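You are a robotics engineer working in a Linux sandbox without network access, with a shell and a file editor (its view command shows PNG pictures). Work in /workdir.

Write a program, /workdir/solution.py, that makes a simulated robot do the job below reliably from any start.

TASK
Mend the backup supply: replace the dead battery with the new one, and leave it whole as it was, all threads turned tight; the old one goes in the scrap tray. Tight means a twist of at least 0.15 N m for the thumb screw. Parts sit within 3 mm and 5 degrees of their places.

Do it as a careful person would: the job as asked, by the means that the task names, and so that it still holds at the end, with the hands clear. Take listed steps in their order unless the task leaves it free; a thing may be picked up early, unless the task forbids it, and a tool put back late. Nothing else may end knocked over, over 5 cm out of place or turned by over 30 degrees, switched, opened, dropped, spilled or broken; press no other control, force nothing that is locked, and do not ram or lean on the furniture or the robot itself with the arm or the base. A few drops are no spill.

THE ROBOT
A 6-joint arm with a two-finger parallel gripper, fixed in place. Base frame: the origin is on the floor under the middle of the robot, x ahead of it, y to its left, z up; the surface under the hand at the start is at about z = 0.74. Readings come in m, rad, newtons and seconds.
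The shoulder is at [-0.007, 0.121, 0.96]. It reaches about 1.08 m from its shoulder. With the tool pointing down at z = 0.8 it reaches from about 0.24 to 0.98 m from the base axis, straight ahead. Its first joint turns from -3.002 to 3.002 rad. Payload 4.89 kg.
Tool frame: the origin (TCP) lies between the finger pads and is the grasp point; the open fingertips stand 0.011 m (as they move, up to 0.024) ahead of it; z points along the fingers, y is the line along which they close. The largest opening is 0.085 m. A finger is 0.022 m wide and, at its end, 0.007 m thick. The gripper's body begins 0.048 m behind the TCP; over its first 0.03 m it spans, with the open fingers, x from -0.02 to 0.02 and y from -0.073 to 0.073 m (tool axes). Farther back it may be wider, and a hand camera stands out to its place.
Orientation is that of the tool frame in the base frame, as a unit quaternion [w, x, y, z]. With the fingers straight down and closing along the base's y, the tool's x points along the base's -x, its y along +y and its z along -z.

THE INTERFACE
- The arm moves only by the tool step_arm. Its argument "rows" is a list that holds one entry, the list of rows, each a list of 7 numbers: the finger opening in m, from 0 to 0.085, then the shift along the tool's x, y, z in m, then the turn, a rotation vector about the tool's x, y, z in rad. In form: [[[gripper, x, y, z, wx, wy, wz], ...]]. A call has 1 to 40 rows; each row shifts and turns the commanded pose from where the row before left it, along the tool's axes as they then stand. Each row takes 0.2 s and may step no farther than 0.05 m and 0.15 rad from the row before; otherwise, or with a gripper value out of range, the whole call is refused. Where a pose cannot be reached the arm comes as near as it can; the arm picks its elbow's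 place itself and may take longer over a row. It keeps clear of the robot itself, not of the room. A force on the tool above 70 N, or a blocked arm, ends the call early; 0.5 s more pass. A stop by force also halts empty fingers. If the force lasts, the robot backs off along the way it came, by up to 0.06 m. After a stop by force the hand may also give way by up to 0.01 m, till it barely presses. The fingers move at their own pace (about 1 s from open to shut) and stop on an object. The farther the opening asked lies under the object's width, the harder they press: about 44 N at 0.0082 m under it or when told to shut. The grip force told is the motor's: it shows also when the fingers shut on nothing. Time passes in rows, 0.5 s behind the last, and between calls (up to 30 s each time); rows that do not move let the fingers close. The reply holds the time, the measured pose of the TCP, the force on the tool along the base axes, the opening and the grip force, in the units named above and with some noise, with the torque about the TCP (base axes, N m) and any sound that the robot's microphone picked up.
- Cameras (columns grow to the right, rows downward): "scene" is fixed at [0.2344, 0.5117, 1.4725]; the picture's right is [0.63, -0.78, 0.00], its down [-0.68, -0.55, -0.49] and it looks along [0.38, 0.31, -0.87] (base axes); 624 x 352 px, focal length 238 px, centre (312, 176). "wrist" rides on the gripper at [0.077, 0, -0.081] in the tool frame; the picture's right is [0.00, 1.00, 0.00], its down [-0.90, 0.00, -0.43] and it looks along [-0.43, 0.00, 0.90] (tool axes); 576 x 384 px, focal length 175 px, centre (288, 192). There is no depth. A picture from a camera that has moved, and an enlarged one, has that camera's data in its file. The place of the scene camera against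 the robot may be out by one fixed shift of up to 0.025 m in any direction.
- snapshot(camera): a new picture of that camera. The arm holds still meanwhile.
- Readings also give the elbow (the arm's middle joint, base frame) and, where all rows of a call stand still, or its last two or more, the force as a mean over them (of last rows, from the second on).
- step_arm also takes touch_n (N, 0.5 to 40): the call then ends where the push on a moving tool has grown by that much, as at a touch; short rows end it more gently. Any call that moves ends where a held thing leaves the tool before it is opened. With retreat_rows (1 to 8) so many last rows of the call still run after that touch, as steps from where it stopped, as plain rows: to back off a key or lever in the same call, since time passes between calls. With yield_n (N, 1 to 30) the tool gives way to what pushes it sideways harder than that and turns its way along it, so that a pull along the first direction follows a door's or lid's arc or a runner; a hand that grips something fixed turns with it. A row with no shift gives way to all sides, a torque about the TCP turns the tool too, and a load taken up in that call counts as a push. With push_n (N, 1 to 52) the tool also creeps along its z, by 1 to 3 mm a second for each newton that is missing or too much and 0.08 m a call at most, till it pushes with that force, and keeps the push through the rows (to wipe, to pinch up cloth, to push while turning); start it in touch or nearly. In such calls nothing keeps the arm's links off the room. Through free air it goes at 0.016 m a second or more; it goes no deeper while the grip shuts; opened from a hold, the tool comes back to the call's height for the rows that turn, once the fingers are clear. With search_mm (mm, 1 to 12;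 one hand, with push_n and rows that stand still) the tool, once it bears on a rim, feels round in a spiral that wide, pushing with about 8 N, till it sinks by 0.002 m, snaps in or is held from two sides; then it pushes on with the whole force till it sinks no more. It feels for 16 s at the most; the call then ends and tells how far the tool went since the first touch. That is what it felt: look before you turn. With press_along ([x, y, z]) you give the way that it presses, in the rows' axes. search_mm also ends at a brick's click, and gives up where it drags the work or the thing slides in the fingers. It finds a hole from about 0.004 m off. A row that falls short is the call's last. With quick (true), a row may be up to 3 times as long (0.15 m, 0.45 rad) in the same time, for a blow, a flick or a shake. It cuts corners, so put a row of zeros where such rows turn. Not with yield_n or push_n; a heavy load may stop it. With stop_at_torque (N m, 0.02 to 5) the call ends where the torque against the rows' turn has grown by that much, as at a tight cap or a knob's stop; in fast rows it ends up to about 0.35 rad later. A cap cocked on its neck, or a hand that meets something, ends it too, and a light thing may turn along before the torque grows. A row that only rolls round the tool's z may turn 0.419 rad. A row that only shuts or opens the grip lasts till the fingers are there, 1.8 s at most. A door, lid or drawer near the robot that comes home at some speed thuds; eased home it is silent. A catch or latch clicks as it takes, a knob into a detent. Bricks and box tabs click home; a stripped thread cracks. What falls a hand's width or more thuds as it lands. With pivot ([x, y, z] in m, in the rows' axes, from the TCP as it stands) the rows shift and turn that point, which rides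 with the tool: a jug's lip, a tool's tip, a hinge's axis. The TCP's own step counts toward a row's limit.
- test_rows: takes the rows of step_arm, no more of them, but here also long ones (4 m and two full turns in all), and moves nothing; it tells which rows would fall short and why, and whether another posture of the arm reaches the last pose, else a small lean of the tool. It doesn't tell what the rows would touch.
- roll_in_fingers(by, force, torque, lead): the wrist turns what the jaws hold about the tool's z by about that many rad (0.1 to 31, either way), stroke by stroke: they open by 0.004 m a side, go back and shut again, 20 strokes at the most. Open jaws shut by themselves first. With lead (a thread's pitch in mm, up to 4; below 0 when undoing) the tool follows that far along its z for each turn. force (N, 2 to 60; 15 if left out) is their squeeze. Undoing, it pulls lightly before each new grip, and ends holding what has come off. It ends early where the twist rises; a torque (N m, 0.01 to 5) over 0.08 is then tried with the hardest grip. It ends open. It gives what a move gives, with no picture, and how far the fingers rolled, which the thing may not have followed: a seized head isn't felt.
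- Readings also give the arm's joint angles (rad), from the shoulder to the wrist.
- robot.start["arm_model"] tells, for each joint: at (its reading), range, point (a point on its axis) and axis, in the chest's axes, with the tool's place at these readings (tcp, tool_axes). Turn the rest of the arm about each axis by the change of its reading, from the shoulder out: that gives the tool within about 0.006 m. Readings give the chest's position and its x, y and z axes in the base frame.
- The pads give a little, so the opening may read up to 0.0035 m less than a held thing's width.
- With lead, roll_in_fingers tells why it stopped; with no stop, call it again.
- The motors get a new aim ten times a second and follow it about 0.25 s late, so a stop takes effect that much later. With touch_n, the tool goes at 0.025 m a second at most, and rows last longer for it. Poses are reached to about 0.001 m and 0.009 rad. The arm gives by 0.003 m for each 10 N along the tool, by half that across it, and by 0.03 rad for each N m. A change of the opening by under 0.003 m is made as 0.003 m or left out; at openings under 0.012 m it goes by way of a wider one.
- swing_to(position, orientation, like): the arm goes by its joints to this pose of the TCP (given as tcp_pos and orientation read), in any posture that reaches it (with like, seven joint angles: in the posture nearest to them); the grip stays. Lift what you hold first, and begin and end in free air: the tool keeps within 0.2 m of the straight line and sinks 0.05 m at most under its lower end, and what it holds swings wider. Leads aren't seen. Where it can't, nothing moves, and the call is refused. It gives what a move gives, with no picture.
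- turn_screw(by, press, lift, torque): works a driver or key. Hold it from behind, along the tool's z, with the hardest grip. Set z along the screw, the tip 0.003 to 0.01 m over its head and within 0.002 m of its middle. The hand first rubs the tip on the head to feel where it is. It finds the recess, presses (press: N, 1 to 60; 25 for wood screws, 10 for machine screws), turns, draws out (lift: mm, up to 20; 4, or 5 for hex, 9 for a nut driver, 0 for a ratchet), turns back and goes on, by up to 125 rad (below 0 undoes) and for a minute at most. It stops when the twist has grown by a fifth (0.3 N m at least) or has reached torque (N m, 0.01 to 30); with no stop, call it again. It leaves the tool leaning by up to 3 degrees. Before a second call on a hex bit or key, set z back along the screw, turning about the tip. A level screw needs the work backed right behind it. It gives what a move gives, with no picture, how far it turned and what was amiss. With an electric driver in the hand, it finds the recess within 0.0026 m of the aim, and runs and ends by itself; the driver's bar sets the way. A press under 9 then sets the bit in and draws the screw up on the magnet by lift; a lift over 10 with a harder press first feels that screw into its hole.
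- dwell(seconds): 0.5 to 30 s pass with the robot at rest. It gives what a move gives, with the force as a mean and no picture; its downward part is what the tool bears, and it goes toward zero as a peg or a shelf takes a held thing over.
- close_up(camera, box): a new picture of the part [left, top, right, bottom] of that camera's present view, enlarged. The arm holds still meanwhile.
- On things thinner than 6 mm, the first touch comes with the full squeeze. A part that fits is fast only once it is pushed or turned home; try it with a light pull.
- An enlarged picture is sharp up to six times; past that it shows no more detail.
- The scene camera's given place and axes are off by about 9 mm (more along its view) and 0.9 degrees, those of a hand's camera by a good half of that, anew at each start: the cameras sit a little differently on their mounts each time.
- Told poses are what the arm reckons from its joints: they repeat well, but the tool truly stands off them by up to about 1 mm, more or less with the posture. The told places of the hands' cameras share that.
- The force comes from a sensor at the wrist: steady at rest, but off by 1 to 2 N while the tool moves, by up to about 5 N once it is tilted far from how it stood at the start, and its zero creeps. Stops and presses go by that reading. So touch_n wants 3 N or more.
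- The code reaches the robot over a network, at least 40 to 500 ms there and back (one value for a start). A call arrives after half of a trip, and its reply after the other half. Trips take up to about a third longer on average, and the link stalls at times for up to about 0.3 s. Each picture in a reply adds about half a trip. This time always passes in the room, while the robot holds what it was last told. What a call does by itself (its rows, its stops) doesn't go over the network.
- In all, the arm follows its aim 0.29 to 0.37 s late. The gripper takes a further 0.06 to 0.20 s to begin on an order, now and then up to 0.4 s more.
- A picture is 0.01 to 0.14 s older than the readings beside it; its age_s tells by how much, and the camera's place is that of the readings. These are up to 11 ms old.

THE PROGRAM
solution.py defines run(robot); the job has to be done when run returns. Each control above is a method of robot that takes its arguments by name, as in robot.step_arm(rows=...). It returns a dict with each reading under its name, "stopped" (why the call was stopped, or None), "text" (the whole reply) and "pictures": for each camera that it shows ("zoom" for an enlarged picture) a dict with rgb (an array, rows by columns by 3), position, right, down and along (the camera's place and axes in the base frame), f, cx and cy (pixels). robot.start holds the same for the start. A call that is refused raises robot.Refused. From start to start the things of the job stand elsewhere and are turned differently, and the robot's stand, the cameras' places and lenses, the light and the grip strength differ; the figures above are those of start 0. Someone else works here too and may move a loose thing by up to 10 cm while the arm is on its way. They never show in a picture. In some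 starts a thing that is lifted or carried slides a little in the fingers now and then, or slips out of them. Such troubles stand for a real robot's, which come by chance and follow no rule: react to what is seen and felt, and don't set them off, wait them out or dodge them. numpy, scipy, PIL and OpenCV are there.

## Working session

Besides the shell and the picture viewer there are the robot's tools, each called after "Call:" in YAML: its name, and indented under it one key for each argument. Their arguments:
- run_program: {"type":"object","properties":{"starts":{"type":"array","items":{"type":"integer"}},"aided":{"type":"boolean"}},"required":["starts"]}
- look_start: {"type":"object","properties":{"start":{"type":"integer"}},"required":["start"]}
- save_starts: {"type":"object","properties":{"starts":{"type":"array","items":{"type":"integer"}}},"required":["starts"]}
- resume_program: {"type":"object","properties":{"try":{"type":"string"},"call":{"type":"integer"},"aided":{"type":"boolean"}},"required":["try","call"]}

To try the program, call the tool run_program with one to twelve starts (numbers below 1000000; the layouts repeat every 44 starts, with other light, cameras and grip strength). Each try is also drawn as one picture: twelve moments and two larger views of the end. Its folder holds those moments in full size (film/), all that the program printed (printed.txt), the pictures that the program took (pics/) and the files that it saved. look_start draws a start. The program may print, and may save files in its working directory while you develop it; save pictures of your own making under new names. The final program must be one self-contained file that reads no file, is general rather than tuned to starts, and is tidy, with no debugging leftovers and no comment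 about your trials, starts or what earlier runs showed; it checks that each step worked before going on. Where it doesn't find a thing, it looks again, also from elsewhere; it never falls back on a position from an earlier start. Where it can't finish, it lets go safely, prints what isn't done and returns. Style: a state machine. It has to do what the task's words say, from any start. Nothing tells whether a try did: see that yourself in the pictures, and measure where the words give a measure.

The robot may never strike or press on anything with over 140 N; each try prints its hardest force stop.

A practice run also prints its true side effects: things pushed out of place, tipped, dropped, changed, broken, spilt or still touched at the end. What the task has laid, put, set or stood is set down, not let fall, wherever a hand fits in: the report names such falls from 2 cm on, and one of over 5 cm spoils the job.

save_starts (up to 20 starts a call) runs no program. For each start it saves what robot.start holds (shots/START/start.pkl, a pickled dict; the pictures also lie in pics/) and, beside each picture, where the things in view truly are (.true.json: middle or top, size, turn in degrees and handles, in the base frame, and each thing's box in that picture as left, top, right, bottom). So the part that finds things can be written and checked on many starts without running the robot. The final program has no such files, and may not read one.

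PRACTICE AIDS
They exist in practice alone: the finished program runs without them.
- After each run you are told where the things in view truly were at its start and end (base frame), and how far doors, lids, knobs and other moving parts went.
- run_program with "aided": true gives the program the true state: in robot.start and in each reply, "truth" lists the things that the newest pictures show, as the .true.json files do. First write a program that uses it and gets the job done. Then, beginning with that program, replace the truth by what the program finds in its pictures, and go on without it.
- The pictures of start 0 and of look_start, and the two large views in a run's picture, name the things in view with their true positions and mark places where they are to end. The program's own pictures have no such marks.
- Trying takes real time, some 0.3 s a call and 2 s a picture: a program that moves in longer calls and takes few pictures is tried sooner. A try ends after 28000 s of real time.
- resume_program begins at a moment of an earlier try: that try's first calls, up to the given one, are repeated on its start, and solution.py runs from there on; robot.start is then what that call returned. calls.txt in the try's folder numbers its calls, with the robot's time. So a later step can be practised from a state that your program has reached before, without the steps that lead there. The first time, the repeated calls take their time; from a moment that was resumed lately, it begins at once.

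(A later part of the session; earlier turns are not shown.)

```bash
cd /workdir && cat src/e_scene.py
```

```text
# ---------------------------------------------------------------- looking

# The least quality of a match: where a thing is expected, anywhere, and to stop searching.
EXPECTED, SEEN, SURE = 0.45, 0.55, 0.7
CALIBRATION = np.array([6, 6, 10, DEG, DEG, DEG, 0.01, 20, 20, 20, 3 * DEG])
TWO_VIEWS = ((40, 16 * DEG), (-40, 0))
SEARCH_RADIUS = 140
SEARCH_CENTRES = list(itertools.product((-290, -100, 100, 290), (-90, 90)))


class Scene:
    """Where the parts are, as far as the wrist camera has shown."""

    def __init__(self, arm):
        self.arm = arm
        self.wrist = View(arm.robot.start["pictures"]["wrist"])
        self.mount = inverse(arm.bench @ arm.pose) @ self.wrist.told
        self.lens = np.zeros(7)
        self.poses = {part: part.home for part in (BASE, DEAD, LINK, CLAMP, COVER, TRAY)}
        self.poses[SCREW] = TIGHT_SCREW
        self.clues = {NEW: shift(*TRAY.home[:3, 3] * (-1, 1, 1))}
        self.obstacles = []

    def placed(self, *without):
        return FIXTURES + self.obstacles + [item for part, pose in self.poses.items()
                                            if part not in without for item in part.shape.at(pose)]

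    def ground(self, *without):
        return Bodies(self.placed(*without))

    def forget(self, part):
        """Keep only a clue to where a part may be."""
        self.clues[part] = self.poses.pop(part)

    def home(self, part):
        return self.poses[BASE] @ part.home

    def is_home(self, part):
        return self.is_at(part, self.home(part))

    def is_at(self, part, target, distance=2.5, angle=4 * DEG):
        if part not in self.poses:
            return False
        return all(np.less(part.off(self.poses[part], target), (distance, angle)))

    def picture(self, points, *subjects):
        """A close-up round some points; all known things but the subjects may hide them."""
        self.wrist.told = self.arm.bench @ self.arm.pose @ self.mount
        size = self.wrist.size
        pixels = projected(self.wrist.projection(self.arm.bench, self.lens), points).clip(0, size)
        low, high = pixels.min(0) - 12, pixels.max(0) + 12
        half = size / 2 * np.clip(((high - low) / size).max(), 1 / 5, 1)
        middle = np.clip((low + high) / 2, half, size - half)
        reply = self.arm.ask("close_up", camera="wrist",
                             box=np.r_[middle - half, middle + half].tolist())
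        view = View(reply["pictures"]["zoom"])
        view.place(self.arm.bench, self.lens)
        screens = self.placed(*subjects) + hand(round(self.arm.gap), False).at(self.arm.pose)
        if self.arm.load and self.arm.load not in subjects:
            screens += self.arm.load.shape.at(self.arm.pose @ self.arm.in_hand)
        view.screens = Bodies(screens)
        return view

    def stand_over(self, point, distance, yaw=-90 * DEG, aside=0.0, lean=0.0):
        """Bring the camera of the open hand to a distance above a point."""
        self.arm.opening = WIDE_OPEN
        tool = pointing_down(yaw, point) @ shift(*[0.2 * distance, aside, -distance]
                                                 - self.mount[:3, 3])
        tool = turn_about(point, X * lean) @ tool
        self.arm.travel(self.arm.reach.leaned(tool, point, 10, 40), self.ground())

    def find_bench(self):
        """Put the bench frame roughly on the unit, looking about until a camera shows it."""
        arm = self.arm
        arm.set_bench(shift(z=BOARD_ABOVE_FLOOR))
        start, pictures = arm.pose, arm.robot.start["pictures"]
        for swing in (0, 0, 25, -25, 50, -50):
            if not pictures:
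                arm.follow([turn(Z * swing * DEG) @ start])
                pictures = {name: arm.ask("snapshot", camera=name)["pictures"][name]
                            for name in ("wrist", "scene")}
            for name in ("wrist", "scene"):
                if self._fix_bench(pictures[name], 1050, 180):
                    return
            pictures = None
        raise Setback("the backup supply is not in sight")

    def _fix_bench(self, picture, radius, degrees):
        view = View(picture)
        view.place(self.arm.bench, self.lens)
        view.screens = Bodies(hand(round(self.arm.gap), False).at(self.arm.pose))
        places = disc((0, 0), radius, 20)
        pixels = projected(view.matrix, np.c_[places, np.zeros(len(places))])
        places = places[np.all((pixels > 0) & (pixels < view.size), 1)]
        match = find_station(view, places, np.arange(-degrees, degrees, 4) * DEG)
        if match.quality > SEEN:
            self.arm.set_bench(self.arm.bench @ shift(*match.pose[:3, 3])
                               @ turn(Z * heading(match.pose)))
        return match.quality > SEEN

    def calibrate(self):
        """Work out the camera's true mount and the bench frame from views of the closed unit."""
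        top, views = Z * 82, []
        self.stand_over(top, 240)
        if not self._fix_bench(self.arm.ask("snapshot", camera="wrist")["pictures"]["wrist"],
                               60, 12):
            raise Setback("the backup supply is not where it seemed to be")
        unit_corners = np.vstack([solid.corners for solid in CLOSED_UNIT])
        for distance, yaw, aside, lean in ((240, -90, 0, 0), (170, -180, 0, 0), (160, -90, 0, 25),
                                           (170, 0, 0, 0), (200, -90, 200, 0), (200, -90, -250, 0)):
            self.stand_over(top, distance, yaw * DEG, aside, lean * DEG)
            views.append(self.picture(GAUGE.corners if distance >= 200 else 1.15 * unit_corners))
            views[-1].screens = Bodies(hand(WIDE_OPEN, False).at(self.arm.pose))
        if not any(self._fit_mount(views, offset)
                   for offset in sorted(disc((0, 0), 20, 6), key=length)):
            raise Setback("the views of the unit do not agree")

    def _fit_mount(self, views, offset):
        """Try a calibration, beginning with camera and bench both off by an offset."""
        offset = np.array([*offset, 0])
        camera = inverse(self.arm.bench) @ views[0].told

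        def unpack(values):
            return (self.arm.bench @ shift(*values[7:10] + offset) @ turn(Z * values[10]),
                    np.r_[values[:3] + offset @ camera[:3, :3], values[3:7]])

        def model(values):
            return np.eye(4), [view.projection(*unpack(values)) for view in views]

        bench, lens = unpack(adjust(GAUGE, views, model, CALIBRATION, np.geomspace(14, 0.7, 12)))
        for view in views:
            view.place(bench, lens)
        qualities = [quality(GAUGE, np.eye(4), view) for view in views]
        if min(qualities) < EXPECTED or np.mean(qualities) < 0.66:
            return False
        self.lens = lens
        self.arm.set_bench(bench)
        return True

    def glance(self, part, spreads=FLAT):
        """Look from where the hand is whether a part lies as believed; if not, forget it."""
        pose = self.poses[part]
        view = self.picture(moved(pose, part.shape.corners), part)
        match = match_near(part.shape, pose, [view], spreads)
        if match.quality > EXPECTED:
            self.poses[part] = part.levelled(match.pose)
        else:
            self.forget(part)
        return part in self.poses

    def visit(self, part, spreads=FLAT):
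        """Go and glance at a part from above."""
        self.stand_over(self.poses[part][:3, 3], 150 + 0.8 * part.shape.radius)
        return self.glance(part, spreads)

    def confirm(self, part):
        """See whether a part still lies as believed, and find it if not."""
        if part in self.poses:
            self.visit(part, RESTING if part.pinches else FLAT)
        self.find(part)

    def follow_unit(self):
        """See where the unit, which is loose, stands now; what is in it has gone along."""
        base, mark = self.poses[BASE], COVER if self.is_home(COVER) else BASE
        relative = {part: inverse(base) @ pose for part, pose in self.poses.items()}
        if self.visit(mark) or self.search(mark, [base[:2, 3]]):
            base = shift(*self.poses[mark][:2, 3]) @ turn(Z * heading(self.poses[mark]))
        self.poses.update({part: base @ pose for part, pose in relative.items()
                           if np.all(np.abs(pose[:2, 3]) < UNIT_HALF)})

    def find(self, part):
        """Search for a part whose pose isn't known: first round its clue, then everywhere."""
        if part not in self.poses:
            clue = self.clues[part][:2, 3]
            centres = [clue, *sorted(SEARCH_CENTRES, key=lambda centre: length(centre - clue))]
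            if not self.search(part, centres):
                raise Missing(f"the {part.name} is not to be found")

    def search(self, part, centres):
        """Look for a part round one centre after the other; tells whether it was found."""
        best = Match(SEEN, None, 0)
        for guess in itertools.chain(*(self._guesses(part, np.array([*centre, 25]))
                                       for centre in centres)):
            if guess.quality > 0.8 * best.quality:
                best = max(best, self._examine(part, guess.pose), key=lambda m: m.quality)
            if best.quality > SURE:
                break
        if best.pose is not None:
            twin = min(part.twins(best.pose), key=lambda pose: pose[2, :3] @ -part.rests[0])
            self.poses[part] = part.levelled(twin)
        return part in self.poses

    def _examine(self, part, pose):
        """The match of a part near a pose, any way round, from two close views."""
        views = []
        for aside, lean in TWO_VIEWS:
            self.stand_over(pose[:3, 3], 150 + 0.8 * part.shape.radius, aside=aside, lean=lean)
            views.append(self.picture(moved(pose, part.shape.corners), part))

        def evidence(match):
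            turned = part.off(match.pose, self.clues[part])[1]
            return (match.quality - 0.4 - 0.015 * turned) * match.samples

        flips = (0 * Z, Z, X, Y) if len(part.rests) > 1 else (0 * Z, Z)
        return max((match_near(part.shape, pose @ turn(np.pi * axis), views, FREE)
                    for axis in flips), key=evidence)

    def _guesses(self, part, centre):
        """Matches of a part round a centre: at its clue or home, at rest, leaning any way."""
        step = np.clip(part.shape.radius / 7, 4, 12)
        places, ground, views = disc(centre, SEARCH_RADIUS, step), self.ground(part), []
        area = disc(centre, SEARCH_RADIUS + part.shape.radius / 2, 20)
        for aside, lean in TWO_VIEWS:
            self.stand_over(centre, 260, aside=aside, lean=lean)
            views.append(self.picture(np.c_[area, np.zeros(len(area))], part))

        def best_of(ups, spreads):
            return max((best_matches(part.shape, lying_poses(part, up, places, step, ground),
                                     views, step, spreads, count=3)[0] for up in ups),
                       key=lambda match: match.quality)

        yield match_near(part.shape, self.clues[part], views, LEANING)
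        if part.pinches:
            yield match_near(part.shape, self.home(part), views, LEANING)
        yield best_of(part.rests, RESTING)
        if len(part.rests) > 1:
            yield best_of(directions(40), LEANING)
        elif part.pinches:
            yield best_of(directions(200)[:16], LEANING)

    def measure_load(self, spreads):
        """See how the held part sits in the fingers."""
        arm = self.arm
        pose = arm.pose @ arm.in_hand
        view = self.picture(moved(pose, arm.load.shape.corners), arm.load)
        match = match_near(arm.load.shape, pose, [view], spreads, arm.pose[:3, :3])
        if match.quality > EXPECTED:
            arm.in_hand = inverse(arm.pose) @ match.pose
        return match.quality > EXPECTED
```

```bash
cd /workdir && cat src/f_handling.py
```

```text
# ---------------------------------------------------------------- planning

STEEPEST = 63 * DEG
RISE, MOST_LEAN = 90, 24
APPROACH = 32
STOPOVER = (180, -70)

# The holder is the part that the goal lies in, if any.
Plan = namedtuple("Plan", "grip goal holder")


class Planner:
    """Chooses grips, and places to put things down."""

    def __init__(self, arm, scene):
        self.arm, self.scene = arm, scene

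    def stance(self, part, pose, grips):
        """The tool's pose for each grip of a part, leant where it would be out of reach."""
        pivot = moved(pose, part.pinches[0].point)
        return self.arm.reach.leaned(pose @ grips, pivot, RISE, MOST_LEAN)

    def costs(self, part, grips, pose, ground):
        """How awkward each grip is with the part at a pose; infinite where it can't be had."""
        own = np.array([grip.pose for grip in grips])
        tools = self.stance(part, pose, own)
        slants = slant(-tools[:, :3, 2])
        leans = length((tools - pose @ own)[:, :3, 2])
        overhangs = ramp(np.abs(tools[:, 0] @ [100, 0, -70, 1]), 340, 440)
        costs = slants + 2 * leans + 0.2 * overhangs
        costs += 0.1 * ramp(np.abs(self.arm.reach.posture(tools)[2]), 2.4, 2.9)
        possible = (slants < STEEPEST) & self.arm.reach.allows(tools, RISE)
        gaps = np.array([(round(grip.pinch.width), grip.opening) for grip in grips])
        for shut, opening in np.unique(gaps[possible], axis=0):
            alike = possible & (gaps == (shut, opening)).all(1)
            points = np.vstack([hand(shut).wire, hand(opening).wire,
                                hand(opening).corners - Z * APPROACH])
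            possible[alike] = ground.headroom(tools[alike], points, 1) > 1.2
        return np.where(possible, costs, np.inf)

    def pickups(self, part, ground, failed):
        """The grips by which a part can be taken up as it lies, and their costs."""
        pose, grips = self.scene.poses[part], part.grips
        costs = self.costs(part, grips, pose, ground) + [grip.cost for grip in grips]
        for bad in failed:
            costs += [0.6 * (grip.pinch is bad.pinch and grip.pose[:3, 0] @ bad.pose[:3, 0] > 0.9)
                      for grip in grips]
        usable = np.flatnonzero(costs < np.inf)
        if not len(usable):
            self.scene.forget(part)
            raise Setback(f"the fingers cannot get at the {part.name}")
        leant = inverse(pose) @ self.stance(part, pose, np.array([grip.pose for grip in grips]))
        return [grips[i]._replace(pose=leant[i]) for i in usable], costs[usable]

    def plan(self, part, goals, holder, failed):
        """A grip that takes a part to one of the goals, or else to a place on the way there."""
        ground = self.scene.ground(part)
        pickups, first = self.pickups(part, ground, failed)

        def table(grips, poses, fitting=False):
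            costs = np.array([self.costs(part, grips, pose, ground) for pose in poses])
            return np.where([not fitting or part.fits_by(grip) for grip in grips], costs, np.inf)

        totals = first + table(pickups, goals, holder is BASE)
        totals += np.linspace(0, 0.1, len(goals))[:, None]
        if totals.min() == np.inf:
            last = table(part.grips, goals[::len(goals) // 8 + 1], holder is BASE).min(0)
            goals, holder = self.stopovers(part), None
            between = table(part.grips, goals) + [grip.cost for grip in part.grips]
            onward = (between + last).min(1)
            onward = np.minimum(onward, 2 + (between + (between + onward[:, None]).min(0)).min(1))
            totals = first + table(pickups, goals) + onward[:, None]
        if totals.min() == np.inf:
            raise Setback(f"no grip turns the {part.name} the right way up")
        goal, grip = np.unravel_index(totals.argmin(), totals.shape)
        return Plan(pickups[grip], goals[goal], holder)

    def free_place(self, part, footprint, wish, margins):
        """The place nearest to a wish where a footprint lies on bare board with room round it."""
        places = disc(wish, 600, 10)
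        points = places[:, None] + footprint
        ground = self.scene.ground(part)
        on_board = (ground.heights(points) == 0).all(1)
        for margin in margins:
            free = places[on_board & (ground.heights(points, margin) == 0).all(1)]
            if len(free):
                return shift(*free[length(free - wish).argmin()])
        raise Setback(f"there is no room to put the {part.name} down")

    def parking(self, part, wish):
        """An upright pose on the board, turned as in the unit."""
        pose = part.resting(part.rests[0], heading(part.home))
        corners = moved(pose, part.shape.corners)[:, :2]
        lines = np.linspace(corners.min(0) - 8, corners.max(0) + 8, 9)
        footprint = np.stack(np.meshgrid(*lines.T), -1).reshape(-1, 2)
        return [self.free_place(part, footprint, wish, [16]) @ pose]

    def stopovers(self, part):
        """Poses in the open in which a part can be left while the grip is changed."""
        place = self.free_place(part, disc((0, 0), max(40, 0.8 * part.shape.radius), 20),
                                STOPOVER, [50, 35, 20, 10])
        return [place @ part.resting(up, yaw * DEG)
                for up in part.rests for yaw in range(0, 360, 45)]

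    def aside(self, part, grip):
        """The stopover that is easiest with the grip that the part is held in."""
        ground = self.scene.ground(part)
        return min(self.stopovers(part), key=lambda pose: self.costs(part, [grip], pose, ground)[0])

    def in_tray(self, part):
        """Upright poses on the tray's floor, the ones in the middle first."""
        offsets = sorted(itertools.product((0, -17, 17), (0, -24, 24)), key=length)
        poses = [shift(*offset, TRAY_FLOOR) @ part.resting(Z, (yaw + half) * DEG)
                 for offset in offsets for yaw in (0, -20, 20, -35, 35) for half in (0, 180)]
        return [self.scene.poses[TRAY] @ pose for pose in poses
                if np.all(np.abs(moved(pose, part.shape.corners)[:, :2]) < TRAY_INSIDE - 6)]


# ---------------------------------------------------------------- handling

# How far above its home a part first meets the unit, the push in N that takes it home,
# and how far from home it may then seem to be.
Fit = namedtuple("Fit", "entry push slack")
FITS = {NEW: Fit(31, 12, 2.5), LINK: Fit(8, 30, 2), CLAMP: Fit(7, 30, 2),
        COVER: Fit(9, 10, 1.5), SCREW: Fit(8, 4, 1.8)}
NUDGES = [(0, 0), (0, 0), (1.3, 0), (-1.3, 0), (0, 1.3), (0, -1.3)]
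GIVE = 0.3


class Handler:
    """Takes parts up and puts them down."""

    def __init__(self, arm, scene, planner):
        self.arm, self.scene, self.planner = arm, scene, planner
        self.failed = {}
        self.grip = None

    def bring(self, part, goals, arrived, holder=None):
        """Move a part until a look shows that it has arrived; a holder is what it goes into."""
        for _ in range(6):
            self.scene.find(part)
            if arrived():
                return
            plan = self.planner.plan(part, goals(), holder, self.failed.get(part, []))
            if self.straddle(part, plan.grip):
                self.lift(part)
                if not self.put(plan.goal, plan.holder):
                    self.put(self.planner.aside(part, plan.grip))
                    raise Setback(f"the place for the {part.name} does not take it")
        if part not in self.scene.poses or not arrived():
            raise Setback(f"the {part.name} does not come to lie as it should")

    def straddle(self, part, grip):
        """Bring the open fingers round a part, unless a last look shows it elsewhere."""
        arm, scene = self.arm, self.scene
        believed, arm.opening = scene.poses[part], grip.opening
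        tool = self.planner.stance(part, believed, grip.pose)
        arm.travel(tool @ shift(z=-APPROACH), scene.ground())
        if not (scene.glance(part) and scene.is_at(part, believed, 6, 6 / part.shape.radius)):
            return False
        self.grip, tool = grip, self.planner.stance(part, scene.poses[part], grip.pose)
        arm.settle(tool @ shift(z=-APPROACH))
        if arm.follow([tool], 3, touch=5) or arm.settle(tool):
            self.miss(part, "the fingers met something")
        return True

    def miss(self, part, reason):
        self.failed.setdefault(part, []).append(self.grip)
        self.scene.forget(part)
        raise Setback(f"{reason} at the {part.name}")

    def holding(self):
        return (abs(self.arm.gap - self.grip.pinch.width) < 3.5
                and self.arm.reading["gripper_force"] > 8)

    def lift(self, part):
        """Shut the fingers on a part and draw it straight up."""
        arm, pinch = self.arm, self.grip.pinch
        arm.set_opening(max(pinch.width - 14, 0))
        if not self.holding():
            self.miss(part, "the grip is wrong")
        in_hand = inverse(arm.pose) @ self.scene.poses.pop(part)
        axis, point = in_hand[:3, :3] @ pinch.axis, moved(in_hand, pinch.point)
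        if self.grip.is_square:
            in_hand = turn_about(point, aligning(axis, Y * np.sign(axis[1]))) @ in_hand
        arm.load, arm.in_hand = part, shift(y=-point[1]) @ in_hand
        pull = 12 if part is COVER else 30
        if arm.rise(14, 2, pull) and arm.rise(10, 1, pull):
            raise Stuck(f"the {part.name} did not come along")
        self.failed.pop(part, None)
        self.check_load()
        if moved(arm.in_hand, pinch.point)[2] > point[2] + 4:
            raise Setback(f"the {part.name} has slid towards the fingertips")

    def tool_for(self, goal):
        """The tool's pose that has the held part at a goal, its lowest point no lower."""
        arm = self.arm
        tool = self.planner.stance(arm.load, goal, inverse(arm.in_hand))
        return shift(z=arm.load.foot(goal) - arm.load.foot(tool @ arm.in_hand)) @ tool

    def check_load(self):
        spreads = PINCHED if self.grip.is_square else LEANING
        if not (self.holding() and self.scene.measure_load(spreads)):
            raise Setback(f"the {self.arm.load.name} is not in the fingers as it was")

    def hover(self, goal):
        """Take the held part to just above a goal."""
        arm, ground = self.arm, self.scene.ground()
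        height = CLEARANCE - ground.headroom(goal[None], arm.load.shape.wire, 8)[0]
        arm.travel(shift(z=height) @ self.tool_for(goal), ground)

    def carry_over(self, goal):
        """Hover over a goal, and correct for how the part is seen to sit in the fingers there.

        The cover passes over the unit lengthwise, where it would not roll over if it fell.
        """
        arm = self.arm
        if arm.load is COVER:
            start = arm.pose @ arm.in_hand
            self.hover(shift(x=max(start[0, 3], goal[0, 3], key=abs)) @ self.scene.home(COVER))
        self.hover(goal)
        self.check_load()
        self.hover(goal)

    def lower(self, tool, entry, push):
        """Go down onto a tool pose, slowly from the entry on; tells how many mm are missing."""
        arm = self.arm
        above = shift(z=entry + 4) @ tool
        if not (arm.follow([above], 4, touch=5) or arm.settle(above)):
            arm.rise(-entry - 7 - 2 * GIVE * push, 1 + entry / 30, push)
        if not self.holding():
            raise Setback(f"the {arm.load.name} has left the fingers")
        return arm.pose[2, 3] - tool[2, 3]

    def put(self, goal, holder=None):
        """Leave the held part at a goal and look at it there, unless the place won't take it."""
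        scene, part = self.scene, self.arm.load
        self.carry_over(goal)
        if holder is TRAY:
            believed = scene.poses[TRAY]
            if not (scene.glance(TRAY) and scene.is_at(TRAY, believed, 6)):
                return False
        if not (self.fit(goal) if holder is BASE else self.set_down(goal)):
            return False
        self.let_go()
        scene.glance(part, LEANING)
        return True

    def set_down(self, goal):
        """Lower the held part onto a goal; if something is in the way, note that."""
        missing = self.lower(self.tool_for(goal), 0, 7)
        if missing > 8:
            self.scene.obstacles.append((box(40, 40, (0, 1)), shift(*goal[:2, 3])))
        return missing <= 8

    def fit(self, home):
        """Push the held part home, trying again close by where it bears on a rim."""
        arm, fit = self.arm, FITS[self.arm.load]
        for nudge in NUDGES:
            tool = self.tool_for(shift(*nudge) @ home)
            arm.settle(shift(z=arm.aim[2, 3] - tool[2, 3]) @ tool)
            missing = self.lower(tool, fit.entry, fit.push)
            if -3.5 < missing < fit.slack or "snap" in arm.reading["text"]:
                return True
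            arm.rise(8, 3)
            self.check_load()
        return False

    def let_go(self):
        """Open the fingers and draw them back."""
        arm = self.arm
        if arm.load:
            self.scene.poses[arm.load] = arm.pose @ arm.in_hand
        arm.set_opening(self.grip.opening)
        arm.load = self.grip = None
        arm.follow([arm.aim @ shift(z=-APPROACH)], 12)

    def recover(self):
        """Get the hand empty and clear, wherever it is."""
        arm, part = self.arm, self.arm.load
        if part:
            arm.act("dwell", seconds=1)
            if self.holding():
                arm.rise(TABLE_Z - part.foot(arm.pose @ arm.in_hand), 2, touch=6)
        if self.grip:
            self.let_go()
        if part:
            self.scene.forget(part)
```

```bash
cd /workdir && cat src/g_job.py; cat dev/debug.py; cat dev/ed.py; cat dev/x_drop.py
```

```text
# ---------------------------------------------------------------- the job

PARKING = {COVER: (-220, -65), CLAMP: (70, -105), LINK: (-40, -105), SCREW: (170, -90)}
THREAD_LEAD = 0.8
LOOSENING_TORQUE, TIGHTENING_TORQUE, SURELY_TIGHT = 0.5, 0.35, 0.25
TRIES_PER_STATE = 6


class State(enum.Enum):
    """The states in their usual order, each with what is to be done in it."""
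    SURVEY = "find the supply and the new battery"
    LOOSEN_SCREW = "undo the thumb screw"
    REMOVE_COVER = "take the cover off"
    KEEP_SCREW = "see that the thumb screw is safe"
    REMOVE_CLAMP = "take the clamp off"
    REMOVE_LINK = "take the terminal link off"
    SCRAP_BATTERY = "put the dead battery in the scrap tray"
    FIT_BATTERY = "put the new battery in"
    FIT_LINK = "push the terminal link home"
    FIT_CLAMP = "push the clamp home"
    FIT_COVER = "put the cover on"
    FIT_SCREW = "set the thumb screw on its thread"
    TIGHTEN_SCREW = "tighten the thumb screw"
    INSPECT = "check the finished work"
    DONE = "nothing"


class Job:
    """The state machine. Each state's method does and checks its step, and names the next."""

    def __init__(self, robot):
        self.arm = Arm(robot)
        self.scene = Scene(self.arm)
        self.planner = Planner(self.arm, self.scene)
        self.handler = Handler(self.arm, self.scene, self.planner)
        self.state = State.SURVEY
        self.tries = dict.fromkeys(State, 0)

    def run(self):
        while self.state is not State.DONE and self.tries[self.state] < TRIES_PER_STATE:
            self.tries[self.state] += 1
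            try:
                if self.state is not State.SURVEY:
                    self.scene.follow_unit()
                self.state = getattr(self, self.state.name.lower())()
            except Setback as setback:
                print(f"Setback while trying to {self.state.value}: {setback}.")
                self.handler.recover()
        self.arm.rise(max(200 - self.arm.pose[2, 3], 0))
        states = list(State)
        left = [state.value for state in states[states.index(self.state):-1]]
        print(f"Not done: {'; '.join(left)}." if left else "The supply is mended.")

    def survey(self):
        self.scene.find_bench()
        self.scene.calibrate()
        self.scene.find(NEW)
        return State.LOOSEN_SCREW

    def loosen_screw(self):
        """The undone screw is left standing in the cover's hole, and goes along with it."""
        if "come off" not in self.roll_screw(-1, LOOSENING_TORQUE):
            raise Setback("the thumb screw has not come off its thread")
        self.arm.opening = 15
        self.arm.follow([shift(z=-14) @ self.arm.aim @ turn(Z * -5 * DEG)], 1, touch=3)
        self.handler.let_go()
        self.scene.poses[SCREW] = self.scene.home(SCREW)
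        return State.REMOVE_COVER

    def remove_cover(self):
        self.scene.confirm(TRAY)
        try:
            self.with_screw(self.park)
        except Stuck:
            self.handler.recover()
            self.scene.poses.update({part: self.scene.home(part) for part in (COVER, SCREW)})
            return State.LOOSEN_SCREW
        return State.KEEP_SCREW

    def keep_screw(self):
        """A screw that has left the cover's hole must not lie in the way."""
        with contextlib.suppress(Missing):
            self.scene.confirm(SCREW)
            if not self.screw_rides() and SCREW.foot(self.scene.poses[SCREW]) > 2:
                self.park(SCREW)
        return State.FIT_COVER if self.scene.is_home(NEW) else State.REMOVE_CLAMP

    def remove_clamp(self):
        self.park(CLAMP)
        return State.REMOVE_LINK

    def remove_link(self):
        self.park(LINK)
        return State.SCRAP_BATTERY

    def scrap_battery(self):
        self.scene.confirm(TRAY)
        self.handler.bring(DEAD, lambda: self.planner.in_tray(DEAD), self.is_scrapped, TRAY)
        return State.INSPECT if self.scene.is_home(NEW) else State.FIT_BATTERY

    def fit_battery(self):
        self.fit(NEW)
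        return State.FIT_LINK

    def fit_link(self):
        self.fit(LINK)
        return State.FIT_CLAMP

    def fit_clamp(self):
        self.fit(CLAMP)
        return State.FIT_COVER

    def fit_cover(self):
        self.with_screw(self.fit)
        return State.FIT_SCREW

    def fit_screw(self):
        """A screw that is nowhere to be seen may have fallen into the unit."""
        try:
            self.scene.confirm(SCREW)
        except Missing:
            return State.REMOVE_COVER
        self.fit(SCREW)
        return State.TIGHTEN_SCREW

    def tighten_screw(self):
        stopped = self.roll_screw(1, TIGHTENING_TORQUE)
        slip = re.search(r"at about ([\d.]+) N m", stopped)
        if not ("torque asked for" in stopped or (slip and float(slip[1]) >= SURELY_TIGHT)):
            raise Setback("the thumb screw has not come tight")
        self.handler.let_go()
        self.scene.poses[SCREW] = self.scene.poses[BASE] @ TIGHT_SCREW
        return State.INSPECT

    def inspect(self):
        for part in (SCREW, COVER, TRAY, DEAD):
            self.scene.confirm(part)
        if not (self.scene.is_at(SCREW, self.scene.poses[BASE] @ TIGHT_SCREW)
                and self.scene.is_home(COVER)):
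            return State.LOOSEN_SCREW
        if not self.is_scrapped():
            return State.SCRAP_BATTERY
        self.scene.stand_over(Y * -100, 300)
        return State.DONE

    def park(self, part):
        """Put a part down in the open on the board."""
        def is_parked():
            pose = self.scene.poses[part]
            around = self.scene.ground(part).heights(moved(pose, part.shape.wire), 12)
            return pose[2, :3] @ part.rests[0] > np.cos(10 * DEG) and around.max() <= 0

        self.handler.bring(part, lambda: self.planner.parking(part, PARKING[part]), is_parked)

    def fit(self, part):
        """Put a part in its place in the unit."""
        home = self.scene.home(part)
        self.handler.bring(part, lambda: part.twins(home), lambda: self.scene.is_home(part), BASE)
        self.scene.poses[part] = home

    def screw_rides(self):
        return self.scene.is_at(SCREW, self.scene.poses[COVER] @ SCREW_IN_COVER, 6, 15 * DEG)

    def with_screw(self, move):
        """Move the cover; unless the screw is known to lie elsewhere, expect it in the hole."""
        if COVER in self.scene.poses and self.screw_rides():
            self.scene.forget(SCREW)
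        move(COVER)
        self.scene.poses.setdefault(SCREW, self.scene.poses[COVER] @ SCREW_IN_COVER)

    def is_scrapped(self):
        pose = inverse(self.scene.poses[TRAY]) @ self.scene.poses[DEAD]
        inside = np.all(np.abs(moved(pose, DEAD.shape.corners)[:, :2]) < TRAY_INSIDE + 3)
        return inside and pose[2, 3] < TRAY_FLOOR + 31

    def roll_screw(self, way, torque):
        """Roll the screw in the fingers until something ends that; tells what did."""
        arm = self.arm
        self.handler.grip = grip = SCREW.grips[0]
        tool = shift(*self.scene.poses[SCREW][:3, 3]) @ turn(Z * -90 * DEG) @ grip.pose
        arm.opening = grip.opening
        arm.travel(tool @ shift(z=-APPROACH), self.scene.ground())
        if arm.follow([tool], 3, touch=5):
            raise Setback("the fingers met something at the thumb screw")
        for _ in range(6):
            arm.settle(shift(z=arm.aim[2, 3] - tool[2, 3]) @ tool)
            stopped = arm.act("roll_in_fingers", by=31 * way, lead=THREAD_LEAD * way, torque=torque)
            if stopped:
                return stopped
        return ""


def run(robot):
    Job(robot).run()


# ======== development only
import pickle, time, traceback
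np.set_printoptions(precision=2, suppress=True, linewidth=200)
_D = {}
def _say(*a):
    print(*a, file=_D['txt'], flush=True)
def _v(a): return "(" + " ".join("%g" % (round(x, 1) + 0) for x in a) + ")"
def _desc(T):
    return f"{_v(T[:3,3])} y{heading(T)/DEG:.1f} u{_v(T[2,:2 if abs(T[2,2])>.9 and T[2,2]>0 or T[2,2]<-.999 else 3]*100)}"
class _Cap(Exception): pass
class _Log:
    def __init__(s, robot):
        s.robot = robot; s.start = robot.start; s.Refused = robot.Refused; s.n = 0
        s.f = open('log.pkl', 'wb'); s.put('start', {}, robot.start); s.truth = {}
    def put(s, n, k, r):
        r = dict(r); r['pictures'] = {c: dict(p, rgb=cv2.imencode('.png', np.asarray(p['rgb'], np.uint8))[1]) for c, p in r.get('pictures', {}).items()}
        j = _D.get('job')
        if j: r['state'] = dict(bench=j.arm.bench, lens=j.scene.lens, poses={p.name: T for p, T in j.scene.poses.items()}, clues={p.name: T for p, T in j.scene.clues.items()}, load=j.arm.load and j.arm.load.name, in_hand=j.arm.in_hand, opening=j.arm.opening)
        pickle.dump((n, k, r), s.f); s.f.flush()
    def __getattr__(s, n):
        def call(**k):
            r = getattr(s.robot, n)(**k); s.n += 1; s.put(n, k, r)
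            if r.get('pictures'): s.truth = {t['name']: t for t in r.get('truth') or []}
            if r.get('t', 0) > float(OPT.get('cap', 1700)): raise _Cap
            if 'tcp_pos' in r:
                a = _D['job'].arm; old = a.reading; a.reading = r; T = a.pose; a.reading = old
                extra = [l[:120] for l in r['text'].split('\n') if l.split(':')[0] not in ('t', 'tcp_pos', 'orientation', 'force', 'moment', 'finger_gap', 'gripper_force', 'joint angles', 'elbow', 'chest position', 'chest axes', "joints allow a turn about the tool's z of", 'mean force')]
                _say(f"  {s.n} {n[:4]}{len(k['rows'][0]) if 'rows' in k else ''}{'T%g' % k['touch_n'] if 'touch_n' in k else ''} t={r['t']} {_desc(T)} F{_v(a.bench[:3,:3].T@r['force'])} gap={r['finger_gap']*1000:.1f}/{r['gripper_force']}", *extra)
            return r
        return call
def _true(part):
    t = next((t for n, t in _D['log'].truth.items() if part.name in n and 'centre' in t), None)
    if not t: return ''
    B = _D['job'].arm.bench
    return f" TRUE {_v(moved(inverse(B), np.array(t['centre'])*1000))} yaw {t['yaw']-heading(B)/DEG:.1f} tilt {t.get('tilt')}"
def _hook(cls, name, after):
    f = getattr(cls, name)
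    def g(*a, **k):
        t0 = time.process_time(); r = f(*a, **k); after(r, time.process_time() - t0, *a); return r
    setattr(cls, name, g)
_mn = match_near
def match_near(shape, pose, views, *a, **k):
    t0 = time.process_time(); m = _mn(shape, pose, views, *a, **k)
    part = next(p for p in (DEAD, NEW, LINK, CLAMP, COVER, SCREW, TRAY, BASE) if p.shape is shape)
    _say(f"SEE {_D['log'].n} {part.name} x{len(views)} q={m.quality:.2f} {_desc(m.pose)} d{_v(m.pose[:3,3]-pose[:3,3])} a{_v(turn_between(pose,m.pose)/DEG)} {time.process_time()-t0:.1f}s" + _true(part))
    pickle.dump((_D['log'].n, part.name, len(views), pose, m.pose, m.quality, a), _D['see']); _D['see'].flush()
    return m
_hook(Planner, 'plan', lambda r, t, s, part, *a: _say(f"PLAN {part.name} grip {_desc(r.grip.pose)} open {r.grip.opening} goal {_desc(r.goal)} {t:.1f}s"))
_hook(Scene, 'calibrate', lambda r, t, s: _say(f"CAL lens {s.lens[:3]} {s.lens[3:6]/DEG} {s.lens[6]:.4f} bench {_desc(s.arm.bench)} {heading(s.arm.bench)/DEG:.2f}"))
for _s in State:
    if hasattr(Job, _s.name.lower()):
        def _wrap(f, name):
            def g(self):
                _say(f"STATE {name} after call {_D['log'].n}")
                if name == OPT.get('stop'): return State.DONE
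                try: return f(self)
                except Setback as e:
                    _say('SETBACK', e); raise
            return g
        setattr(Job, _s.name.lower(), _wrap(getattr(Job, _s.name.lower()), _s.name))
def _begin(robot):
    _D['txt'] = open('debug.txt', 'w'); _D['see'] = open('see.pkl', 'wb')
    log = _D['log'] = _Log(robot)
    if 'resume' in OPT:
        import base64
        start, st, n = pickle.loads(base64.b64decode(OPT['resume']))
        start['pictures']['wrist']['rgb'] = np.zeros((384, 576, 3))
        log.start = start; log.n = n
    job = _D['job'] = Job(log)
    if 'resume' in OPT:
        parts = {p.name: p for p in (DEAD, NEW, LINK, CLAMP, COVER, SCREW, TRAY, BASE)}
        job.arm.set_bench(st['bench']); job.scene.lens = st['lens']; job.arm.opening = st['opening']
        job.scene.poses = {BASE: np.eye(4), **{parts[k]: T for k, T in st['poses'].items()}}; job.scene.clues.update({parts[k]: T for k, T in st.get('clues', {}).items()})
        job.arm.act('dwell', seconds=0.5)
    return job
def run(robot):
    job = _begin(robot)
    if 'state' in OPT: job.state = State[OPT['state']]
    try: job.run()
    except _Cap: print('TIME CAP')
def edit(fn,*pairs):
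    import glob
    fn=glob.glob(f'/workdir/src/{fn}_*.py')[0] if len(fn)==1 else fn
    s=open(fn).read()
    for p in pairs:
        if len(p)==3:
            assert s.count(p[0])==1,(fn,p[0],s.count(p[0]))
            i=s.index(p[0]); j=s.index(p[1],i) if p[1] else len(s); s=s[:i]+p[2]+s[j:]
        else:
            assert s.count(p[0])==1,(fn,p[0],s.count(p[0]))
            s=s.replace(*p)
    open(fn,'w').write(s)
_hv = Handler.hover
def _hover(self, goal):
    arm = self.arm; part = arm.load
    if 'rng' not in _D:
        _D['rng'] = np.random.default_rng(int(abs(self.scene.lens[0]) * 1e6) + int(OPT.get('seed', 0)))
        pool = [int(c) for c in OPT.get('pool', '01234567')]
        _D['which'] = set(_D['rng'].choice(pool, int(OPT.get('n', 2)), replace=False)); _D['seen'] = []
    rng, st = _D['rng'], _D['job'].state
    if st not in _D['seen'] and part is not SCREW:
        _D['seen'].append(st)
        if len(_D['seen']) - 1 in _D['which']:
            ground = self.scene.ground()
            height = CLEARANCE - ground.headroom(goal[None], part.shape.wire, 8)[0]
            path = arm.route(shift(z=height) @ self.tool_for(goal), ground)
            arm.follow(path[:rng.integers(3, len(path) - 1)], 25)
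            _say('INJECT', part.name, _desc(arm.pose @ arm.in_hand)); print('INJECT', part.name, _v((arm.pose @ arm.in_hand)[:3, 3].round()))
            o = arm.opening; arm.set_opening(min(85, o + 24)); arm.set_opening(o)
            raise Setback('')
    return _hv(self, goal)
Handler.hover = _hover
import builtins
def print(*a, **k):
    if 'file' not in k and str(a[0]).startswith('Setback'):
        a = [a[0].split(':', 1)[1]]
        if len(a[0]) < 4: return
    if 'file' not in k: a = [str(x)[:60] for x in a]
    builtins.print(*a, **k)
```

```bash
cd /workdir && cat /tmp/v1.py; ls runs | tail -40; grep -n "thumb screw" runs/027*/debug.txt | head -40
```

```text
exec(open('/workdir/dev/t.py').read())
ims=[]
for run,n in [(a.split(':')[0],int(a.split(':')[1])) for a in sys.argv[1:]]:
    L=runlog(run); s=[s for s in readsee(run) if s[0]==n][3]; p=PARTS[s[1]]
    for i in [i for i in range(n,n-5,-1) if L[i][2]['pictures']][:2]:
        v=logview(L,i,p); ims.append(label(drawq(v,p.shape,s[4]),f'{run} {i} q{quality(p.shape,s[4],v):.2f}'))
sheet(ims,2,size=(480,320))
018_start15
018_start2
018_start3
018_start4
018_start5
018_start6
018_start8
018_start9
019_start12
019_start13
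019_start14
019_start15
019_start16
019_start17
019_start18
019_start19
020_start14
021_start14
022_start14
023_start11
024_start11
025_start44
025_start45
025_start46
025_start47
025_start48
025_start49
026_start50
026_start51
026_start52
026_start53
026_start54
026_start55
026_start56
027_start57
027_start58
027_start59
027_start60
027_start61
027_start62
runs/027_start57/debug.txt:104:SEE 99 thumb screw x1 q=0.08 (-296.3 -63.7 59.3) y-19.6 u(-0.8 -2.5) d(-6.5 0.9 0.5) a(-1.4 0.7 -19.8) 0.6s TRUE (-511.4 -285.2 0.6) yaw -95.0 tilt 90
runs/027_start57/debug.txt:107:SEE 103 thumb screw x2 q=0.09 (-297.6 -72.7 46.1) y8.2 u(16.6 -3.8) d(-7.8 -8.2 -12.8) a(-1.5 -9.7 7.8) 0.7s TRUE (-511.4 -285.2 0.6) yaw -95.0 tilt 90
runs/027_start57/debug.txt:108:SEE 103 thumb screw x2 q=0.17 (-79 13.8 79.2) y-15.0 u(-4.9 24.8) d(-8.7 13.6 -15.3) a(14.6 0.9 -15.3) 0.4s TRUE (-511.4 -285.2 0.6) yaw -95.0 tilt 90
runs/027_start57/debug.txt:111:SEE 107 thumb screw x2 q=0.24 (-236.9 23.9 13.4) y-160.4 u(51.9 70.7 48) d(0.3 -1.2 -1.4) a(-10.2 0.6 0.2) 1.1s TRUE (-511.4 -285.2 0.6) yaw -95.0 tilt 90
runs/027_start57/debug.txt:112:SEE 107 thumb screw x2 q=0.24 (-242.1 24.8 11.2) y18.1 u(-52.4 -72 45.5) d(-4.9 -0.3 -3.5) a(-11.8 0.4 -0.4) 0.5s TRUE (-511.4 -285.2 0.6) yaw -95.0 tilt 90
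runs/027_start57/debug.txt:113:SEE 107 thumb screw x2 q=0.26 (-242 25.3 11.3) y-158.0 u(59 -66.4 -45.9) d(-4.7 0.2 -3.4) a(-11.5 5.1 2.7) 0.5s TRUE (-511.4 -285.2 0.6) yaw -95.0 tilt 90
runs/027_start57/debug.txt:114:SEE 107 thumb screw x2 q=0.28 (-244.3 21.5 27.5) y18.1 u(-51.8 72.4 -45.6) d(-7.1 -3.6 12.7) a(-11.8 0 -0.4) 0.5s TRUE (-511.4 -285.2 0.6) yaw -95.0 tilt 90
runs/027_start57/debug.txt:117:SEE 111 thumb screw x2 q=0.17 (-300 -69.6 43.6) y-1.5 u(-24.1 10.1) d(-10.2 -5.1 -15.3) a(6.1 13.9 -2.4) 0.7s TRUE (-511.4 -285.2 0.6) yaw -95.0 tilt 90
runs/027_start57/debug.txt:118:SEE 111 thumb screw x2 q=0.23 (-80.7 -0.1 82.2) y1.8 u(1.2 -29.1) d(-10.5 -0.3 -12.3) a(-16.9 -0.9 1.7) 0.4s TRUE (-511.4 -285.2 0.6) yaw -95.0 tilt 90
runs/027_start57/debug.txt:121:SEE 115 thumb screw x2 q=0.27 (-237.1 24.2 13.6) y-78.2 u(88.3 -11.3 45.6) d(2.9 0.1 -0.7) a(-6.9 5.7 1.1) 1.2s TRUE (-511.4 -285.2 0.6) yaw -95.0 tilt 90
runs/027_start57/debug.txt:122:SEE 115 thumb screw x2 q=0.26 (-245 20.5 27.9) y81.8 u(-88.7 -5.7 45.8) d(-5.1 -3.5 13.6) a(-7.1 -4 -0.8) 0.5s TRUE (-511.4 -285.2 0.6) yaw -95.0 tilt 90
runs/027_start57/debug.txt:123:SEE 115 thumb screw x2 q=0.24 (-242.4 19.3 28.6) y-126.4 u(90.4 -22.7 -36.4) d(-2.4 -4.7 14.3) a(-13.3 -13.1 -7) 0.5s TRUE (-511.4 -285.2 0.6) yaw -95.0 tilt 90
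runs/027_start57/debug.txt:124:SEE 115 thumb screw x2 q=0.24 (-237.2 24.8 13.4) y82.9 u(-88.8 1.7 -46) d(2.8 0.8 -0.9) a(-7 -1.5 -4) 0.5s TRUE (-511.4 -285.2 0.6) yaw -95.0 tilt 90
runs/027_start57/debug.txt:127:SEE 119 thumb screw x2 q=0.22 (-225.1 24.3 12.8) y-122.9 u(84.6 25.6 46.8) d(1.4 -0.2 -0.7) a(-6.6 2.3 1.8) 1.3s TRUE (-511.4 -285.2 0.6) yaw -95.0 tilt 90
runs/027_start57/debug.txt:128:SEE 119 thumb screw x2 q=0.27 (-226.3 24.6 11.9) y72.9 u(-87.9 -12.5 46) d(0.2 0.1 -1.5) a(-7.1 9.8 6.3) 0.5s TRUE (-511.4 -285.2 0.6) yaw -95.0 tilt 90
runs/027_start57/debug.txt:129:SEE 119 thumb screw x2 q=0.24 (-238.4 19.7 28.1) y-124.4 u(90.8 -20.9 -36.2) d(-11.9 -4.8 14.7) a(-13.1 6 1.6) 0.5s TRUE (-511.4 -285.2 0.6) yaw -95.0 tilt 90
runs/027_start57/debug.txt:130:SEE 119 thumb screw x2 q=0.23 (-229.5 21 27.3) y70.8 u(-88.8 10.7 -44.8) d(-2.9 -3.5 13.8) a(-7.4 11.2 2.8) 0.5s TRUE (-511.4 -285.2 0.6) yaw -95.0 tilt 90
runs/027_start57/debug.txt:133:SEE 123 thumb screw x2 q=0.00 (-290.1 -65.3 58.9) y0.2 u(0 0) d(-0.3 -0.8 0) a(0 0 0) 0.7s TRUE (-511.4 -285.2 0.6) yaw -95.0 tilt 90
runs/027_start57/debug.txt:134:SEE 123 thumb screw x2 q=0.00 (-70.3 0.2 94.5) y-0.0 u(0 0) d(0 0 0) a(0 0 0) 0.2s TRUE (-511.4 -285.2 0.6) yaw -95.0 tilt 90
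runs/027_start57/debug.txt:137:SEE 127 thumb screw x2 q=0.07 (-299 -68.5 45.6) y7.3 u(22.2 -3.8) d(-9.1 -4 -13.3) a(-1.4 -13 6.8) 0.8s TRUE (-511.4 -285.2 0.6) yaw -95.0 tilt 90
runs/027_start57/debug.txt:138:SEE 127 thumb screw x2 q=0.11 (-65.1 -4.7 99.4) y0.1 u(-4.4 5.7) d(5.2 -4.9 4.9) a(3.3 2.5 0) 0.4s TRUE (-511.4 -285.2 0.6) yaw -95.0 tilt 90
runs/027_start57/debug.txt:141:SEE 131 thumb screw x2 q=0.00 (-289.8 -64.5 58.9) y0.2 u(0 0) d(0 0 0) a(0 0 0) 0.7s TRUE (-511.4 -285.2 0.6) yaw -95.0 tilt 90
runs/027_start57/debug.txt:142:SEE 131 thumb screw x2 q=0.27 (-69.7 -4.7 90) y-17.4 u(-8.3 10.4) d(0.6 -4.9 -4.5) a(6.7 3.8 -17.6) 0.4s TRUE (-511.4 -285.2 0.6) yaw -95.0 tilt 90
runs/027_start57/debug.txt:145:SEE 135 thumb screw x2 q=0.00 (-289.8 -64.5 58.9) y0.2 u(0 0) d(0 0 0) a(0 0 0) 0.6s TRUE (-511.4 -285.2 0.6) yaw -95.0 tilt 90
runs/027_start57/debug.txt:146:SEE 135 thumb screw x2 q=0.09 (-77.3 -9.7 91.8) y-2.8 u(7.4 17.3) d(-7 -9.9 -2.7) a(9.9 -4.5 -2.4) 0.4s TRUE (-511.4 -285.2 0.6) yaw -95.0 tilt 90
runs/027_start57/debug.txt:149:SEE 139 thumb screw x2 q=0.00 (-289.8 -64.5 58.9) y0.2 u(0 0) d(0 0 0) a(0 0 0) 0.7s TRUE (-511.4 -285.2 0.6) yaw -95.0 tilt 90
runs/027_start57/debug.txt:150:SEE 139 thumb screw x2 q=0.13 (-55.1 -4.8 84.7) y5.4 u(6.8 -8.5) d(15.1 -5 -9.8) a(-4.7 -4.1 5.2) 0.3s TRUE (-511.4 -285.2 0.6) yaw -95.0 tilt 90
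runs/027_start57/debug.txt:155:SEE 145 thumb screw x2 q=0.00 (-289.8 -64.5 58.9) y0.2 u(0 0) d(0 0 0) a(0 0 0) 0.6s TRUE (-511.4 -285.2 0.6) yaw -95.0 tilt 90
runs/027_start57/debug.txt:156:SEE 145 thumb screw x2 q=0.00 (-70.3 0.2 94.5) y-0.0 u(0 0) d(0 0 0) a(0 0 0) 0.2s TRUE (-511.4 -285.2 0.6) yaw -95.0 tilt 90
runs/027_start57/debug.txt:159:SEE 149 thumb screw x2 q=0.00 (-289.8 -64.5 58.9) y0.2 u(0 0) d(0 0 0) a(0 0 0) 0.6s TRUE (-511.4 -285.2 0.6) yaw -95.0 tilt 90
runs/027_start57/debug.txt:160:SEE 149 thumb screw x2 q=0.00 (-70.3 0.2 94.5) y-0.0 u(0 0) d(0 0 0) a(0 0 0) 0.2s TRUE (-511.4 -285.2 0.6) yaw -95.0 tilt 90
runs/027_start57/debug.txt:353:SEE 317 thumb screw x1 q=0.07 (-78.4 -0.9 80.3) y6.5 u(-1.7 0.7) d(-7.7 -1.7 -10.7) a(0.4 1 6.5) 0.7s TRUE (-511.4 -285.2 0.6) yaw -95.0 tilt 90
runs/027_start57/debug.txt:356:SEE 321 thumb screw x2 q=0.08 (-78.5 -6.7 77.6) y-1.7 u(5.7 3.4) d(-7.8 -7.5 -13.4) a(1.9 -3.3 -1.6) 0.8s TRUE (-511.4 -285.2 0.6) yaw -95.0 tilt 90
runs/027_start57/debug.txt:357:SEE 321 thumb screw x2 q=0.08 (-78.5 2.1 78.3) y8.3 u(17.3 1.9) d(-7.8 1.3 -16.2) a(1.8 -9.9 8.4) 0.4s TRUE (-511.4 -285.2 0.6) yaw -95.0 tilt 90
runs/027_start57/debug.txt:360:SEE 325 thumb screw x2 q=0.07 (-79.6 1.6 75.9) y-2.9 u(-6.2 10.5) d(-8.8 0.8 -15.1) a(6.1 3.4 -3.1) 0.8s TRUE (-511.4 -285.2 0.6) yaw -95.0 tilt 90
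runs/027_start57/debug.txt:361:SEE 325 thumb screw x2 q=0.06 (-77.8 -6.9 79.8) y11.4 u(23.6 -3.7) d(-7.1 -7.7 -14.7) a(-0.8 -13.8 11.1) 0.4s TRUE (-511.4 -285.2 0.6) yaw -95.0 tilt 90
runs/027_start57/debug.txt:364:SEE 329 thumb screw x2 q=0.02 (-70 2.8 91.6) y0.0 u(0.4 -3.5) d(0.7 2 0.6) a(-2 -0.2 0) 0.7s TRUE (-511.4 -285.2 0.6) yaw -95.0 tilt 90
runs/027_start57/debug.txt:365:SEE 329 thumb screw x2 q=0.02 (-69.2 0.2 94.7) y0.2 u(-0.7 -2.9) d(1.5 -0.6 0.2) a(-1.7 0.4 0.2) 0.3s TRUE (-511.4 -285.2 0.6) yaw -95.0 tilt 90
runs/027_start57/debug.txt:368:SEE 333 thumb screw x2 q=0.00 (-70.7 0.8 91) y-0.0 u(0 0) d(0 0 0) a(0 0 0) 0.7s TRUE (-511.4 -285.2 0.6) yaw -95.0 tilt 90
runs/027_start57/debug.txt:369:SEE 333 thumb screw x2 q=0.00 (-70.7 0.8 94.5) y-0.0 u(0 0) d(0 0 0) a(0 0 0) 0.2s TRUE (-511.4 -285.2 0.6) yaw -95.0 tilt 90
```

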